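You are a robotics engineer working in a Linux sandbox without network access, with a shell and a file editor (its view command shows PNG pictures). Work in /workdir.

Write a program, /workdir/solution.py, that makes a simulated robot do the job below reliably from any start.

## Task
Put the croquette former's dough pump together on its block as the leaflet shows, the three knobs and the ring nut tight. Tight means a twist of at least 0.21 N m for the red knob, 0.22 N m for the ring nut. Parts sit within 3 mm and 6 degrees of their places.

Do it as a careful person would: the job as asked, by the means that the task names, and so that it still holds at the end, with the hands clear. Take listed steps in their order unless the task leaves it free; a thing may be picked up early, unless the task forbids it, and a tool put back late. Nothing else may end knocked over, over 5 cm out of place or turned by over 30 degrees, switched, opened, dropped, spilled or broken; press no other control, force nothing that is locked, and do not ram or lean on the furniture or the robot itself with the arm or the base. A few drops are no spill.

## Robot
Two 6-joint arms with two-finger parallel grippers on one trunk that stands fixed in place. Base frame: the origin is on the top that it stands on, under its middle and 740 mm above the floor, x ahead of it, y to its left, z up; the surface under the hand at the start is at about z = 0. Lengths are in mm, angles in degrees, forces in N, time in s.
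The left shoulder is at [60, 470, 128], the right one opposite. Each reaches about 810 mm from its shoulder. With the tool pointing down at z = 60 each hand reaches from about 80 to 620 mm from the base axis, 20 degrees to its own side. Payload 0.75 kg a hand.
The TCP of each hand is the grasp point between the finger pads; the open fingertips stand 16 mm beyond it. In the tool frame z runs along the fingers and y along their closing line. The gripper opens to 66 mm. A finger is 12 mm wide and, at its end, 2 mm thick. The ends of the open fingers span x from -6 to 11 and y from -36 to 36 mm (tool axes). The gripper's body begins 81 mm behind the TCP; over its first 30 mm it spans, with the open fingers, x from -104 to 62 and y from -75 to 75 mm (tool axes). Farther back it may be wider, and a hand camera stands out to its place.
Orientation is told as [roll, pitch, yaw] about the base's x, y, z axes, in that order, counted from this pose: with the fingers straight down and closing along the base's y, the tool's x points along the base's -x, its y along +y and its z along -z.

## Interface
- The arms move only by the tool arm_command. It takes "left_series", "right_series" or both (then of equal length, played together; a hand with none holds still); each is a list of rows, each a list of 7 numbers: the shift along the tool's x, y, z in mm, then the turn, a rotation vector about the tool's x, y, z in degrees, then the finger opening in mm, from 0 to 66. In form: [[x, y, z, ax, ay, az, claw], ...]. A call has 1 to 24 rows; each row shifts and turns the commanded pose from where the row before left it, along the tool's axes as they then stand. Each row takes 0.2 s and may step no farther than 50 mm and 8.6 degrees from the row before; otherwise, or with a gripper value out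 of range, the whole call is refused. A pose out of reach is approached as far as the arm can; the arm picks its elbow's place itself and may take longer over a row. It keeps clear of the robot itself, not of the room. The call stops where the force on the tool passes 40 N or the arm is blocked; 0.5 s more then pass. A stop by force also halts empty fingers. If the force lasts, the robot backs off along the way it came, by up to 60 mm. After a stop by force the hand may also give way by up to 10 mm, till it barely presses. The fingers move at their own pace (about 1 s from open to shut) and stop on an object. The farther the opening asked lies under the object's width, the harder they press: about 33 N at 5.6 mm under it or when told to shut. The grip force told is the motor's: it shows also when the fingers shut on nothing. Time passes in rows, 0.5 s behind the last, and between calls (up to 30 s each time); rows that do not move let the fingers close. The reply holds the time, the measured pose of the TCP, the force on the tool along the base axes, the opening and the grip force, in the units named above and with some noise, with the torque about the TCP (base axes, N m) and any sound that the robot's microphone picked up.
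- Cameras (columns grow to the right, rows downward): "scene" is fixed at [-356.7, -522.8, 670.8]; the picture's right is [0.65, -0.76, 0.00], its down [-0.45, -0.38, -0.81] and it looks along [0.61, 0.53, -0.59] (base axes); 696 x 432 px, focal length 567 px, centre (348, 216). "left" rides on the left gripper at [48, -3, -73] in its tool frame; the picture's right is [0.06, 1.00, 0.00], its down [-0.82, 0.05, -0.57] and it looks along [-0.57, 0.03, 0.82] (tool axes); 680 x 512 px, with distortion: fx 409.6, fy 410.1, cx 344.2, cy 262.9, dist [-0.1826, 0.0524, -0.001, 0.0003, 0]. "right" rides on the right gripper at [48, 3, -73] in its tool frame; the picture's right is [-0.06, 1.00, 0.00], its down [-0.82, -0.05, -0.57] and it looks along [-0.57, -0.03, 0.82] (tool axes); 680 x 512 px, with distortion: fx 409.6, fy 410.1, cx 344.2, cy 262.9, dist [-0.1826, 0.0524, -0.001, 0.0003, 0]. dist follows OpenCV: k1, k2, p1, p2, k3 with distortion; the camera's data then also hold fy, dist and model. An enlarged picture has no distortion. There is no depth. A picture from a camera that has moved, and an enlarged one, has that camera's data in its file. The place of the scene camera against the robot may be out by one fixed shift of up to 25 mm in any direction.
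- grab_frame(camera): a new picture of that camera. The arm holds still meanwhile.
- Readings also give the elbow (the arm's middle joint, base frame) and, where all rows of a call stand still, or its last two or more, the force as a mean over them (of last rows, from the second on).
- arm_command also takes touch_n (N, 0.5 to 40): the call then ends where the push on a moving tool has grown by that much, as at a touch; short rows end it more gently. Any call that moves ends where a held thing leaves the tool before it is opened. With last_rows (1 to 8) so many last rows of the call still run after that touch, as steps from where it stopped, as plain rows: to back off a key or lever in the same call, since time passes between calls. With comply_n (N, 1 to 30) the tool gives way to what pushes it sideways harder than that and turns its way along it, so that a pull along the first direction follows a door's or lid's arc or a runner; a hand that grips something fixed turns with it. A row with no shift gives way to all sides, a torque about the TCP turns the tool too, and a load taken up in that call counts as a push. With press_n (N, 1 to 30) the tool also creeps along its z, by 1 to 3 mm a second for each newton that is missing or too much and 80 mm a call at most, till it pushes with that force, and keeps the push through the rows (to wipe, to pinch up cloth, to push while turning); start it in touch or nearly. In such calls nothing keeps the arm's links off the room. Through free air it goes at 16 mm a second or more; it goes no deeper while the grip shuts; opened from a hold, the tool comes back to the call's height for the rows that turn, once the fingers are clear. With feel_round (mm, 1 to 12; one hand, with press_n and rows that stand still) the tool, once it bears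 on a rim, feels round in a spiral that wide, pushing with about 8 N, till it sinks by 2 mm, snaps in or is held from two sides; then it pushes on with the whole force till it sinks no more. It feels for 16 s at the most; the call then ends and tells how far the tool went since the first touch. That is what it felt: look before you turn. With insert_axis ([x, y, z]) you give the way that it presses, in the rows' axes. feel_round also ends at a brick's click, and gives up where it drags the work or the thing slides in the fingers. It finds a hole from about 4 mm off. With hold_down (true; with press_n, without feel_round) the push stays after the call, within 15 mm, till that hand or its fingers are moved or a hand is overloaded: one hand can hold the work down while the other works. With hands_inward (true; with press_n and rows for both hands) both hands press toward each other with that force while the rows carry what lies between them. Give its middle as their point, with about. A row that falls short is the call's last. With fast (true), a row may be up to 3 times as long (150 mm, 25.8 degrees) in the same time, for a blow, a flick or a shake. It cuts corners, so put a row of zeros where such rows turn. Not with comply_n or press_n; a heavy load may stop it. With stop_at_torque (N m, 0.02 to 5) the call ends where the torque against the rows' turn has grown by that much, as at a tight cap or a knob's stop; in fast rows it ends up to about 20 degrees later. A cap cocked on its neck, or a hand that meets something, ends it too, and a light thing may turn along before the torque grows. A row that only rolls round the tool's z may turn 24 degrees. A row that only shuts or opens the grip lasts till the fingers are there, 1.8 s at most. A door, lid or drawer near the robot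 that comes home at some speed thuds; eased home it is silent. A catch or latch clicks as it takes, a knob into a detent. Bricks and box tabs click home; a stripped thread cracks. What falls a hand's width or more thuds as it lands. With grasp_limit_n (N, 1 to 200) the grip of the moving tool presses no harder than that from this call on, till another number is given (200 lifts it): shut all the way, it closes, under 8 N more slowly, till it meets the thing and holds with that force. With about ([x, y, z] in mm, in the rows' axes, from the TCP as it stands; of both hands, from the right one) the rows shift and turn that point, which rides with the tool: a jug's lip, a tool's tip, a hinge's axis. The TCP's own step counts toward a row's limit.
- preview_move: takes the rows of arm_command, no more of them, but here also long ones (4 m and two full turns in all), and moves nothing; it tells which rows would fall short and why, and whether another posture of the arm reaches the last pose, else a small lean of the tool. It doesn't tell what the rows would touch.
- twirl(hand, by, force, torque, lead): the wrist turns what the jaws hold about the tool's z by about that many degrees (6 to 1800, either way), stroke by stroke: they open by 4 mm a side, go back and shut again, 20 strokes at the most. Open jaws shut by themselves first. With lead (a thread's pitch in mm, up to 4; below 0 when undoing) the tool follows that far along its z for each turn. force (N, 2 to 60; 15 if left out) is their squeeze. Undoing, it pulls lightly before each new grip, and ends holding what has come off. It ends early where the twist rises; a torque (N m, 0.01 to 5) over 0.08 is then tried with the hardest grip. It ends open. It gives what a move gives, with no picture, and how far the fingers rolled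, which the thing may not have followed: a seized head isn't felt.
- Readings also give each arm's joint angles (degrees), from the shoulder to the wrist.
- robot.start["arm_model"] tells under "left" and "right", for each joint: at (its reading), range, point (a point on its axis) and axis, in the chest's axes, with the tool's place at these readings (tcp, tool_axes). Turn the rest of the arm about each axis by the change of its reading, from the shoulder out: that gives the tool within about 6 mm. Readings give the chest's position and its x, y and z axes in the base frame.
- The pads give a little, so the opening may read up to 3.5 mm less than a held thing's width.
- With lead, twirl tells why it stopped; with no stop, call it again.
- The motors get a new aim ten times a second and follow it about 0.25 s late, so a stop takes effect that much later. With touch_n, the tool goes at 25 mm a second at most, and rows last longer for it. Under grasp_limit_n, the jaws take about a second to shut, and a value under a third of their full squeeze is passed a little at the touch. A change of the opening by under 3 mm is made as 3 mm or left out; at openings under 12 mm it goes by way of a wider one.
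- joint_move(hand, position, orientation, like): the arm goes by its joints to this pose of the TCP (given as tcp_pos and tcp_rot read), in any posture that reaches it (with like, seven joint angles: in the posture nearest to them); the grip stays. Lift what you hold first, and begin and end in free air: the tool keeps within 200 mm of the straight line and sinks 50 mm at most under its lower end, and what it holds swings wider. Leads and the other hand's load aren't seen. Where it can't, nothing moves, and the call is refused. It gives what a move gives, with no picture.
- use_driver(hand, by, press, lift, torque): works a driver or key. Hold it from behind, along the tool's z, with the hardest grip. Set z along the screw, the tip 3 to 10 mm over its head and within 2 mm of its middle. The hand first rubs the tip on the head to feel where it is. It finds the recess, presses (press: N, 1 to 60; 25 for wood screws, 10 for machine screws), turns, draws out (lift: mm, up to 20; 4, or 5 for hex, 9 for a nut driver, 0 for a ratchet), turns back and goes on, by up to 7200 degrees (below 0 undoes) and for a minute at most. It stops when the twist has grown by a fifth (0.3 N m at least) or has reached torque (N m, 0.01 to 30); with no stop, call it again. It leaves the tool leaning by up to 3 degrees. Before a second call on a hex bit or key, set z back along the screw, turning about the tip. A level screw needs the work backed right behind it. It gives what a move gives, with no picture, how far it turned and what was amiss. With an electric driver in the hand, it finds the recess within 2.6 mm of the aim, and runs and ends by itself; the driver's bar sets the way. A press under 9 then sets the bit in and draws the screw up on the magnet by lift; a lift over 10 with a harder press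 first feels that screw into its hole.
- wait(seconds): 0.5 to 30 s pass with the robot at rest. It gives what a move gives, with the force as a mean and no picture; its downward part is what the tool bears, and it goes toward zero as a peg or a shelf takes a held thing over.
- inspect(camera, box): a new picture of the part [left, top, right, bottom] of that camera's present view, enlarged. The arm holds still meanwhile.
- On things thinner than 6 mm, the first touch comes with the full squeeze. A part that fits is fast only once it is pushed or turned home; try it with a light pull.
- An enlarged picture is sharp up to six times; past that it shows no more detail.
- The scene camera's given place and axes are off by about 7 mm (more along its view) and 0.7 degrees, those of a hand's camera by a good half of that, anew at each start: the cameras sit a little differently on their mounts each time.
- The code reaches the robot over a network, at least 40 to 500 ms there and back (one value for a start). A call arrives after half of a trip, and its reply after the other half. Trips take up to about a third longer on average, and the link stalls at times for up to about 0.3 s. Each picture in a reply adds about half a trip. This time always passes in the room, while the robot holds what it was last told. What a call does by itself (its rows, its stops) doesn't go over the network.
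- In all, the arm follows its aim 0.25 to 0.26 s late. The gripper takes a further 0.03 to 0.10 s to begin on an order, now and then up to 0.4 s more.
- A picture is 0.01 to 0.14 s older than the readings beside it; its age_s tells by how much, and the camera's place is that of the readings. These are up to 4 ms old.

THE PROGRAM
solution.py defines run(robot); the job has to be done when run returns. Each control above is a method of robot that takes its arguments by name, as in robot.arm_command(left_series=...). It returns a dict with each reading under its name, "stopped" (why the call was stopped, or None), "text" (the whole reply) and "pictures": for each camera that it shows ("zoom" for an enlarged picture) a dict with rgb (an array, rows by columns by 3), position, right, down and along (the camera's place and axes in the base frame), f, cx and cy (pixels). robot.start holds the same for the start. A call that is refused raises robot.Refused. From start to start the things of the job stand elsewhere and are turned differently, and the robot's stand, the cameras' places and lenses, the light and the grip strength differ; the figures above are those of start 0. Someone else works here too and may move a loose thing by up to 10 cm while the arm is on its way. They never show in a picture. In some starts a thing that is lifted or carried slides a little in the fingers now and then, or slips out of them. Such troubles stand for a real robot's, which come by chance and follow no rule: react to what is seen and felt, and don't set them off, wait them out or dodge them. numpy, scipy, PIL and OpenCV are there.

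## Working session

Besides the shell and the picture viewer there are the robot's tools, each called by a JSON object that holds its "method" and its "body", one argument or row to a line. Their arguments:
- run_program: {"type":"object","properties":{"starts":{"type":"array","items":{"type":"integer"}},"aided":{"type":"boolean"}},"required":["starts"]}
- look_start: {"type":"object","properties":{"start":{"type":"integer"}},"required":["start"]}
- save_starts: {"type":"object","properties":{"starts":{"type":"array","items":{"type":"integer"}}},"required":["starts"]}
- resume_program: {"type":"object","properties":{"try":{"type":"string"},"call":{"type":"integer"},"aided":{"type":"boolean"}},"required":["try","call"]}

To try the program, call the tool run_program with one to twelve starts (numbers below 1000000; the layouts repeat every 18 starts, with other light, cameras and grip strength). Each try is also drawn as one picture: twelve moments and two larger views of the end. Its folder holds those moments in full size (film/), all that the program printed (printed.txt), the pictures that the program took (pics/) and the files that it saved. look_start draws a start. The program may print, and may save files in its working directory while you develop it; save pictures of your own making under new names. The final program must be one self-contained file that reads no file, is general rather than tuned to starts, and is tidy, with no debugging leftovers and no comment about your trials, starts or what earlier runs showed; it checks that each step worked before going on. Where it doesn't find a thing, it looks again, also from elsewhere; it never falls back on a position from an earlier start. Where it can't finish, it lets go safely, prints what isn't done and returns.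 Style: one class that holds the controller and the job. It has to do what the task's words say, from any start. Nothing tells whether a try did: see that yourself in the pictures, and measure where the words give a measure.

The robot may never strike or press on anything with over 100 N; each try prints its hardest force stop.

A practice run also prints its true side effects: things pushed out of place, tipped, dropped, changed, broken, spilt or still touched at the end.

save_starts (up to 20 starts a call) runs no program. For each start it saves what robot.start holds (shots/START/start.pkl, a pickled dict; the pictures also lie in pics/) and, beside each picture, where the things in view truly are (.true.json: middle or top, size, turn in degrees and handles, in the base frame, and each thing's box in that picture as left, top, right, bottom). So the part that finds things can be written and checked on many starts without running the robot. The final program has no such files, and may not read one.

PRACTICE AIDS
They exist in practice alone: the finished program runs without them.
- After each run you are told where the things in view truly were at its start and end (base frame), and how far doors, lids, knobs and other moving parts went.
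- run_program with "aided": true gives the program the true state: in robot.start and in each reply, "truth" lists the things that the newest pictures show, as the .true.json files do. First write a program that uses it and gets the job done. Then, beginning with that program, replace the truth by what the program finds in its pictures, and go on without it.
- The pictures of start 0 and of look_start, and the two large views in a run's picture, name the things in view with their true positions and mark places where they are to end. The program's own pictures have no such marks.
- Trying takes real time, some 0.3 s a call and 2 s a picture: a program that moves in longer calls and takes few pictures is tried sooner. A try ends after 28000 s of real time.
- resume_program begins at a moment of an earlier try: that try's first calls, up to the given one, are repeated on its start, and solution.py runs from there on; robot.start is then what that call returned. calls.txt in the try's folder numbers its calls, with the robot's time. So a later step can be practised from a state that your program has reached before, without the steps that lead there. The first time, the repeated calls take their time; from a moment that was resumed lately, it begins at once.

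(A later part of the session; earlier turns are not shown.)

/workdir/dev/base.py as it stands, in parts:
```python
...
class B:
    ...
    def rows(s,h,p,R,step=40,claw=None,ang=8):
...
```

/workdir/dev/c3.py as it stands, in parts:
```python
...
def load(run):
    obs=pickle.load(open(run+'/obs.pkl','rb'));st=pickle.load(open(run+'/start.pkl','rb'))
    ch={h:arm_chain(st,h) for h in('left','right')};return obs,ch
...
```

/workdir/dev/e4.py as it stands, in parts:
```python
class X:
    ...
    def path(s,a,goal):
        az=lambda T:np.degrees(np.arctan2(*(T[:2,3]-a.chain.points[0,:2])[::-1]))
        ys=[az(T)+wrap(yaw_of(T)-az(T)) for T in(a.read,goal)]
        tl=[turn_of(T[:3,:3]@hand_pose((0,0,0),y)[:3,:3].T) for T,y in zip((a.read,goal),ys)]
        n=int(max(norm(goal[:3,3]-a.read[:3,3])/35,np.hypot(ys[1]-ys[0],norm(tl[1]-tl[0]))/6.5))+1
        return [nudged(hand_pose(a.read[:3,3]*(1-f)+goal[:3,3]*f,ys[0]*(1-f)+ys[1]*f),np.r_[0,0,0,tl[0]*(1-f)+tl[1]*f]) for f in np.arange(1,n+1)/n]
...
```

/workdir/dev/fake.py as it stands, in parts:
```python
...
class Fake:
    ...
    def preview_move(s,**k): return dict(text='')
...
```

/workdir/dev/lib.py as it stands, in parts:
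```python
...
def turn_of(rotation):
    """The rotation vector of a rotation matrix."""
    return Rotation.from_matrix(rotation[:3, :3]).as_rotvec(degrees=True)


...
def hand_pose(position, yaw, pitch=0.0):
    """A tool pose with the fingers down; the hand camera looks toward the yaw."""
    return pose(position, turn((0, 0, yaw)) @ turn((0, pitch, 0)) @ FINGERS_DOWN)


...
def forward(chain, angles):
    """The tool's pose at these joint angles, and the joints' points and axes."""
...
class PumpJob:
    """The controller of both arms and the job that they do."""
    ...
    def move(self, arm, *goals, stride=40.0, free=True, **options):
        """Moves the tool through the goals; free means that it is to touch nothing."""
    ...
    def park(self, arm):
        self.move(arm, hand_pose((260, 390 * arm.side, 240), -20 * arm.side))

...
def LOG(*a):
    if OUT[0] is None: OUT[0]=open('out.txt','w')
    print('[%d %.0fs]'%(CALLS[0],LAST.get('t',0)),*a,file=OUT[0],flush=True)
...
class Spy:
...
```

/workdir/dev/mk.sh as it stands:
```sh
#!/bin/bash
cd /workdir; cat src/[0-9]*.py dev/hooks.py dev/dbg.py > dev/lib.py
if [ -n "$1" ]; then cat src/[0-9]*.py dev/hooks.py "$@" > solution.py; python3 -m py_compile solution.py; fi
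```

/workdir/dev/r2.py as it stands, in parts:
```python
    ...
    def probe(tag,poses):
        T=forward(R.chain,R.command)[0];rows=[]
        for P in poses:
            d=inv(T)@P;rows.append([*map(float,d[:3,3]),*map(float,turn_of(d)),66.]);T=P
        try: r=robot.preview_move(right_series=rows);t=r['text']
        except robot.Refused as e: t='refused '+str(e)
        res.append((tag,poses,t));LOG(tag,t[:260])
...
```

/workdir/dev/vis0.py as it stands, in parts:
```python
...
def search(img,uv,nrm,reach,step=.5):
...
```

```bash
cd /workdir; sed -n '3,5p;$p' runs/007_start0/out.txt; python3 - <<'E'
import pickle,re,sys
sys.path.insert(0,'/workdir/dev')
res=pickle.load(open('/workdir/runs/007_start0/probe.pkl','rb'))
last=None
for tag,poses,t in res:
    m=re.search(r'\(row (\d+): ([^;]*);',t)
    key=tag[:3]
    if key!=last: print();print(key,end=': ');last=key
    if m:
        n=int(m.group(1));r0={'trunk':250,'base':290}.get(tag[0]);print(tag[-1],'->',(r0-10*(n-3)) if r0 else 570+2*(n-1),'' if 'body' in m.group(2) else m.group(2)[:30],end=' | ')
    else: print(tag[-1],t[:40],end=' | ')
E
```

```text
[2 5s] ('trunk', 30, 0, -60) right hand would fall short: row 12, 13, 14, 15, 16, 17, 18, 19, 20, 21, 22, 23, 24 (row 12: the arm would meet the robot's body; short by 10.0 mm and 0.0 degrees; no clear posture reaches the last pose from here)
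[2 5s] ('trunk', 30, 0, -20) right hand would fall short: row 12, 13, 14, 15, 16, 17, 18, 19, 20, 21, 22, 23, 24 (row 12: the arm would meet the robot's body; short by 10.0 mm and 0.0 degrees; no clear posture reaches the last pose from here)
[2 5s] ('trunk', 30, 0, 20) right hand would fall short: row 12, 13, 14, 15, 16, 17, 18, 19, 20, 21, 22, 23, 24 (row 12: the arm would meet the robot's body; short by 8.0 mm and 0.0 degrees; no clear posture reaches the last pose from here)
[2 5s] ('far', 100) right hand would fall short: row 8, 9, 10, 11, 12, 13, 14, 15, 16, 17, 18, 19, 20, 21, 22, 23 (row 8: the arm is stretched; short by 4.0 mm and 0.0 degrees; no clear posture reaches the last pose from here; it does with the tool turned by [21.0, -21.0, 0.0] de

('trunk', 30, 0): -60 -> 160  | -20 -> 160  | 20 -> 160  | 60 -> 160  | 100 -> 160  | 140 -> 160  | 180 -> 160  | 220 -> 160  | 
('trunk', 30, -45): -60 -> 190  | -20 -> 190  | 20 -> 190  | 60 -> 190  | 100 -> 190  | 140 -> 190  | 180 -> 190  | 220 -> 190  | 
('trunk', 30, -85): -60 -> 250  | -20 -> 250  | 20 -> 250  | 60 -> 250  | 100 -> 250  | 140 -> 250  | 180 -> 250  | 220 -> 250  | 
('base', 30, 0): -120 -> 160  | -60 -> 160  | 0 -> 130  | 60 -> 160  | 120 -> 170  | 
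('base', 30, 45): -120 -> 170  | -60 -> 170  | 0 -> 130  | 60 -> 170  | 120 -> 170  | 
('base', 30, 90): -120 -> 290  | -60 -> 290  | 0 -> 290  | 60 -> 290  | 120 -> 290  | 
('trunk', 130, 0): -60 -> 160  | -20 -> 160  | 20 -> 160  | 60 -> 160  | 100 -> 160  | 140 -> 160  | 180 -> 160  | 220 -> 160  | 
('trunk', 130, -45): -60 -> 190  | -20 -> 190  | 20 -> 190  | 60 -> 190  | 100 -> 190  | 140 -> 190  | 180 -> 190  | 220 -> 190  | 
('trunk', 130, -85): -60 -> 250  | -20 -> 250  | 20 -> 250  | 60 -> 250  | 100 -> 250  | 140 -> 250  | 180 -> 250  | 220 -> 250  | 
('base', 130, 0): -120 -> 80  | -60 -> 80  | 0 every row is in reach | 60 -> 80  | 120 -> 80  | 
('base', 130, 45): -120 -> 80  | -60 -> 80  | 0 every row is in reach | 60 -> 80  | 120 -> 80  | 
('base', 130, 90): -120 -> 290  | -60 -> 290  | 0 -> 290  | 60 -> 290  | 120 -> 290  | 
('far', 30): 30 -> 600 joint 2 at its end (1 is at th | 
('far', 100): 100 -> 584 the arm is stretched | 
```

```bash
cd /workdir; cat > dev/r2.py <<'E'
def run(robot):
    s=PumpJob(Spy(robot));L,R=s.arms;res=[]
    s.park(L);s.move(R,hand_pose((300,-250,150),20))
    def probe(tag,poses):
        T=forward(R.chain,R.command)[0];rows=[]
        for P in poses:
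            d=inv(T)@P;rows.append([*map(float,d[:3,3]),*map(float,turn_of(d)),66.]);T=P
        try: r=robot.preview_move(right_series=rows);t=r['text']
        except robot.Refused as e: t='refused '+str(e)
        res.append((tag,poses,t));LOG(tag,t[-200:])
    for z in(25,100,250):
      for pitch in(-20,0,15,30,45):
        for y in(80,0,-60,-120,-180,-240,-300,-350):
            probe((z,pitch,y),[hand_pose((x,y,z),0,pitch) for x in range(260,-27,-12)])
    for z in(25,):
      for yaw,pitch in((180,-30),(90,0),(180,0),(45,30),(-45,30),(90,-30),(90,30)):
        for y in(80,0,-60,-120,-180,-240,-300,-350):
            probe((z,(yaw,pitch),y),[hand_pose((300,-250,150),yaw/2)]+[hand_pose((x,y,z),yaw,pitch) for x in range(248,-27,-12)])
    pickle.dump(res,open('probe.pkl','wb'))
E
bash dev/mk.sh dev/r2.py
```

```text
(no output)
```

{"method": "run_program", "body": {
  "starts": [0],
  "aided": true
}}

```text
start 0: the program ran to its end; ended at 26 s after 178 calls; force stops 0; side effects: none; picture: runs/008_start0/film.png
truly, at the start (base frame, mm): gear shaft middle [268.0, -157.0, 28.0], turned -87.0 degrees; pump gear middle [313.0, -309.0, 16.0], turned 154.0 degrees; gear shaft middle [272.0, -217.0, 28.0], turned -87.0 degrees; pump gear middle [146.0, -18.0, 16.0], turned 122.0 degrees; pump cover middle [145.0, 268.0, 17.0], turned 81.0 degrees; filling tube middle [326.0, 130.0, 24.0], turned 161.0 degrees; nozzle seal middle [119.0, -300.0, 3.0], turned -151.0 degrees; dough nozzle middle [123.0, -132.0, 18.0], turned -121.0 degrees; red knob middle [337.0, 265.0, 12.0], turned 37.0 degrees; red knob middle [412.0, 257.0, 12.0], turned 120.0 degrees; red knob middle [465.0, 353.0, 12.0], turned -119.0 degrees; ring nut middle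 [584.0, -268.0, 8.0], turned 153.0 degrees; shaft block middle [270.0, -187.0, 10.0], turned -87.0 degrees; leaflet middle [617.0, -2.0, 133.0], turned -92.0 degrees
truly, at the end (base frame, mm): gear shaft middle [268.0, -157.0, 28.0], turned -87.0 degrees; pump gear middle [313.0, -309.0, 16.0], turned 154.0 degrees; gear shaft middle [272.0, -217.0, 28.0], turned -87.0 degrees; pump gear middle [146.0, -18.0, 16.0], turned 122.0 degrees; pump cover middle [145.0, 268.0, 17.0], turned 81.0 degrees; filling tube middle [326.0, 130.0, 24.0], turned 161.0 degrees; nozzle seal middle [119.0, -300.0, 3.0], turned -151.0 degrees; dough nozzle middle [123.0, -132.0, 18.0], turned -121.0 degrees; red knob middle [337.0, 265.0, 12.0], turned 37.0 degrees; red knob middle [412.0, 257.0, 12.0], turned 120.0 degrees; red knob middle [465.0, 353.0, 12.0], turned -119.0 degrees; ring nut middle [584.0, -268.0, 8.0], turned 153.0 degrees; shaft block middle [270.0, -187.0, 10.0], turned -87.0 degrees; leaflet middle [617.0, -2.0, 133.0], turned -92.0 degrees
```

```bash
cd /workdir; sed -n '3,4p;14p;30p' runs/008_start0/out.txt; python3 - <<'E'
import pickle,re,sys
res=pickle.load(open('/workdir/runs/008_start0/probe.pkl','rb'))
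last=None
for tag,poses,t in res:
    ms=re.findall(r'row (\d+): ([^;]*); short by ([\d.]+)',t)
    key=tag[:2]
    if key!=last: print();print(key,end=': ');last=key
    if ms:
        m=ms[0];n=int(m[0]);print(tag[-1],'->',round(poses[n-1][0,3]+float(m[2])),'' if 'body' in m[1] else m[1][:22],end=' | ')
    else: print(tag[-1],'ok',end=' | ')
E
```

```text
[2 5s] (25, -20, 80) , 6, 7, 8, 9, 10, 11, 12, 13, 14, 15, 16, 17, 18, 19, 20, 21, 22, 23, 24 (row 2: the arm would meet the robot's body; short by 9.0 mm and 0.0 degrees; no clear posture reaches the last pose from here)
[2 5s] (25, -20, 0) , 6, 7, 8, 9, 10, 11, 12, 13, 14, 15, 16, 17, 18, 19, 20, 21, 22, 23, 24 (row 3: the arm would meet the robot's body; short by 3.0 mm and 0.0 degrees; no clear posture reaches the last pose from here)
[2 5s] (25, 0, -120) uld fall short: row 12, 13, 14, 15, 16, 17, 18, 19, 20, 21, 22, 23, 24 (row 12: the arm would meet the robot's body; short by 13.0 mm and 0.0 degrees; no clear posture reaches the last pose from here)
[2 5s] (25, 30, -120) 0: the arm would meet the robot's body; short by 9.0 mm and 0.0 degrees; no clear posture reaches the last pose from here; it does with the tool turned by [0.0, 30.0, 0.0] degrees about the base axes)

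(25, -20): 80 -> 257  | 0 -> 239  | -60 -> 224  | -120 -> 210  | -180 -> 196  | -240 -> 182  | -300 -> 169  | -350 -> 205  | 
(25, 0): 80 -> 188  | 0 -> 170  | -60 -> 157  | -120 -> 141  | -180 -> 128  | -240 -> 113  | -300 -> 98  | -350 -> 188  | 
(25, 15): 80 -> 266 joint 2 at its end (1  | 0 -> 118  | -60 -> 104  | -120 -> 89  | -180 -> 76  | -240 -> 62  | -300 -> 62  | -350 -> 174  | 
(25, 30): 80 -> 292 joint 2 at its end (1  | 0 -> 69  | -60 -> 62  | -120 -> 41  | -180 -> 28  | -240 -> 14  | -300 -> 69  | -350 -> 161  | 
(25, 45): 80 -> 316 joint 2 at its end (1  | 0 -> 55  | -60 -> 62  | -120 -> 1  | -180 ok | -240 ok | -300 -> 63  | -350 -> 156  | 
(100, -20): 80 -> 257  | 0 -> 239  | -60 -> 224  | -120 -> 210  | -180 -> 197  | -240 -> 182  | -300 -> 169  | -350 -> 157  | 
(100, 0): 80 -> 267 the arm is stretched | 0 -> 170  | -60 -> 157  | -120 -> 142  | -180 -> 128  | -240 -> 113  | -300 -> 98  | -350 -> 146  | 
(100, 15): 80 -> 287 the arm is stretched | 0 -> 118  | -60 -> 104  | -120 -> 89  | -180 -> 76  | -240 -> 62  | -300 -> 48  | -350 -> 138  | 
(100, 30): 80 -> 308 the arm is stretched | 0 -> 69  | -60 -> 55  | -120 -> 41  | -180 -> 28  | -240 -> 14  | -300 -> -1  | -350 -> 109  | 
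(100, 45): 80 -> 327 the arm is stretched | 0 -> 29  | -60 -> 37  | -120 -> 1  | -180 ok | -240 ok | -300 ok | -350 -> 107  | 
(250, -20): 80 -> 305 the arm is stretched | 0 -> 239  | -60 -> 224  | -120 -> 210  | -180 -> 196  | -240 -> 182  | -300 -> 169  | -350 -> 157  | 
(250, 0): 80 -> 332 the arm is stretched | 0 -> 170  | -60 -> 157  | -120 -> 141  | -180 -> 128  | -240 -> 113  | -300 -> 98  | -350 -> 88  | 
(250, 15): 80 -> 349 the arm is stretched | 0 -> 277 joint 5 at its end (1  | -60 -> 104  | -120 -> 89  | -180 -> 76  | -240 -> 62  | -300 -> 48  | -350 -> 36  | 
(250, 30): 80 -> 363 joint 5 at its end (1  | 0 -> 294 joint 5 at its end (1  | -60 -> 55  | -120 -> 41  | -180 -> 28  | -240 -> 14  | -300 -> -1  | -350 -> -11  | 
(250, 45): 80 -> 378 joint 5 at its end (1  | 0 -> 314 joint 5 at its end (1  | -60 -> 271 joint 5 at its end (1  | -120 -> 1  | -180 ok | -240 ok | -300 ok | -350 ok | 
(25, (180, -30)): 80 -> 268 joint 2 at its end (1  | 0 -> 71  | -60 -> 57  | -120 -> 43  | -180 -> 29  | -240 -> 14  | -300 -> 57  | -350 -> 160  | 
(25, (90, 0)): 80 -> 188  | 0 -> 170  | -60 -> 155  | -120 -> 141  | -180 -> 129  | -240 -> 115  | -300 -> 99  | -350 -> 185  | 
(25, (180, 0)): 80 -> 189  | 0 -> 170  | -60 -> 155  | -120 -> 142  | -180 -> 128  | -240 -> 113  | -300 -> 100  | -350 -> 187  | 
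(25, (45, 30)): 80 -> 320 joint 2 at its end (1  | 0 -> 115  | -60 -> 101  | -120 -> 88  | -180 -> 74  | -240 -> 58  | -300 -> 44  | -350 -> 116  | 
(25, (-45, 30)): 80 -> 100  | 0 -> 86  | -60 -> 67  | -120 -> 53  | -180 -> 39  | -240 -> 26  | -300 -> 160  | -350 -> 188  | 
(25, (90, -30)): 80 -> 164  | 0 -> 146  | -60 -> 133  | -120 -> 119  | -180 -> 103  | -240 -> 91  | -300 -> 161  | -350 -> 228  | 
(25, (90, 30)): 80 -> 325 joint 2, 5 at its end  | 0 -> 194  | -60 -> 178  | -120 -> 164  | -180 -> 151  | -240 -> 137  | -300 -> 124  | -350 -> 111  | 
```

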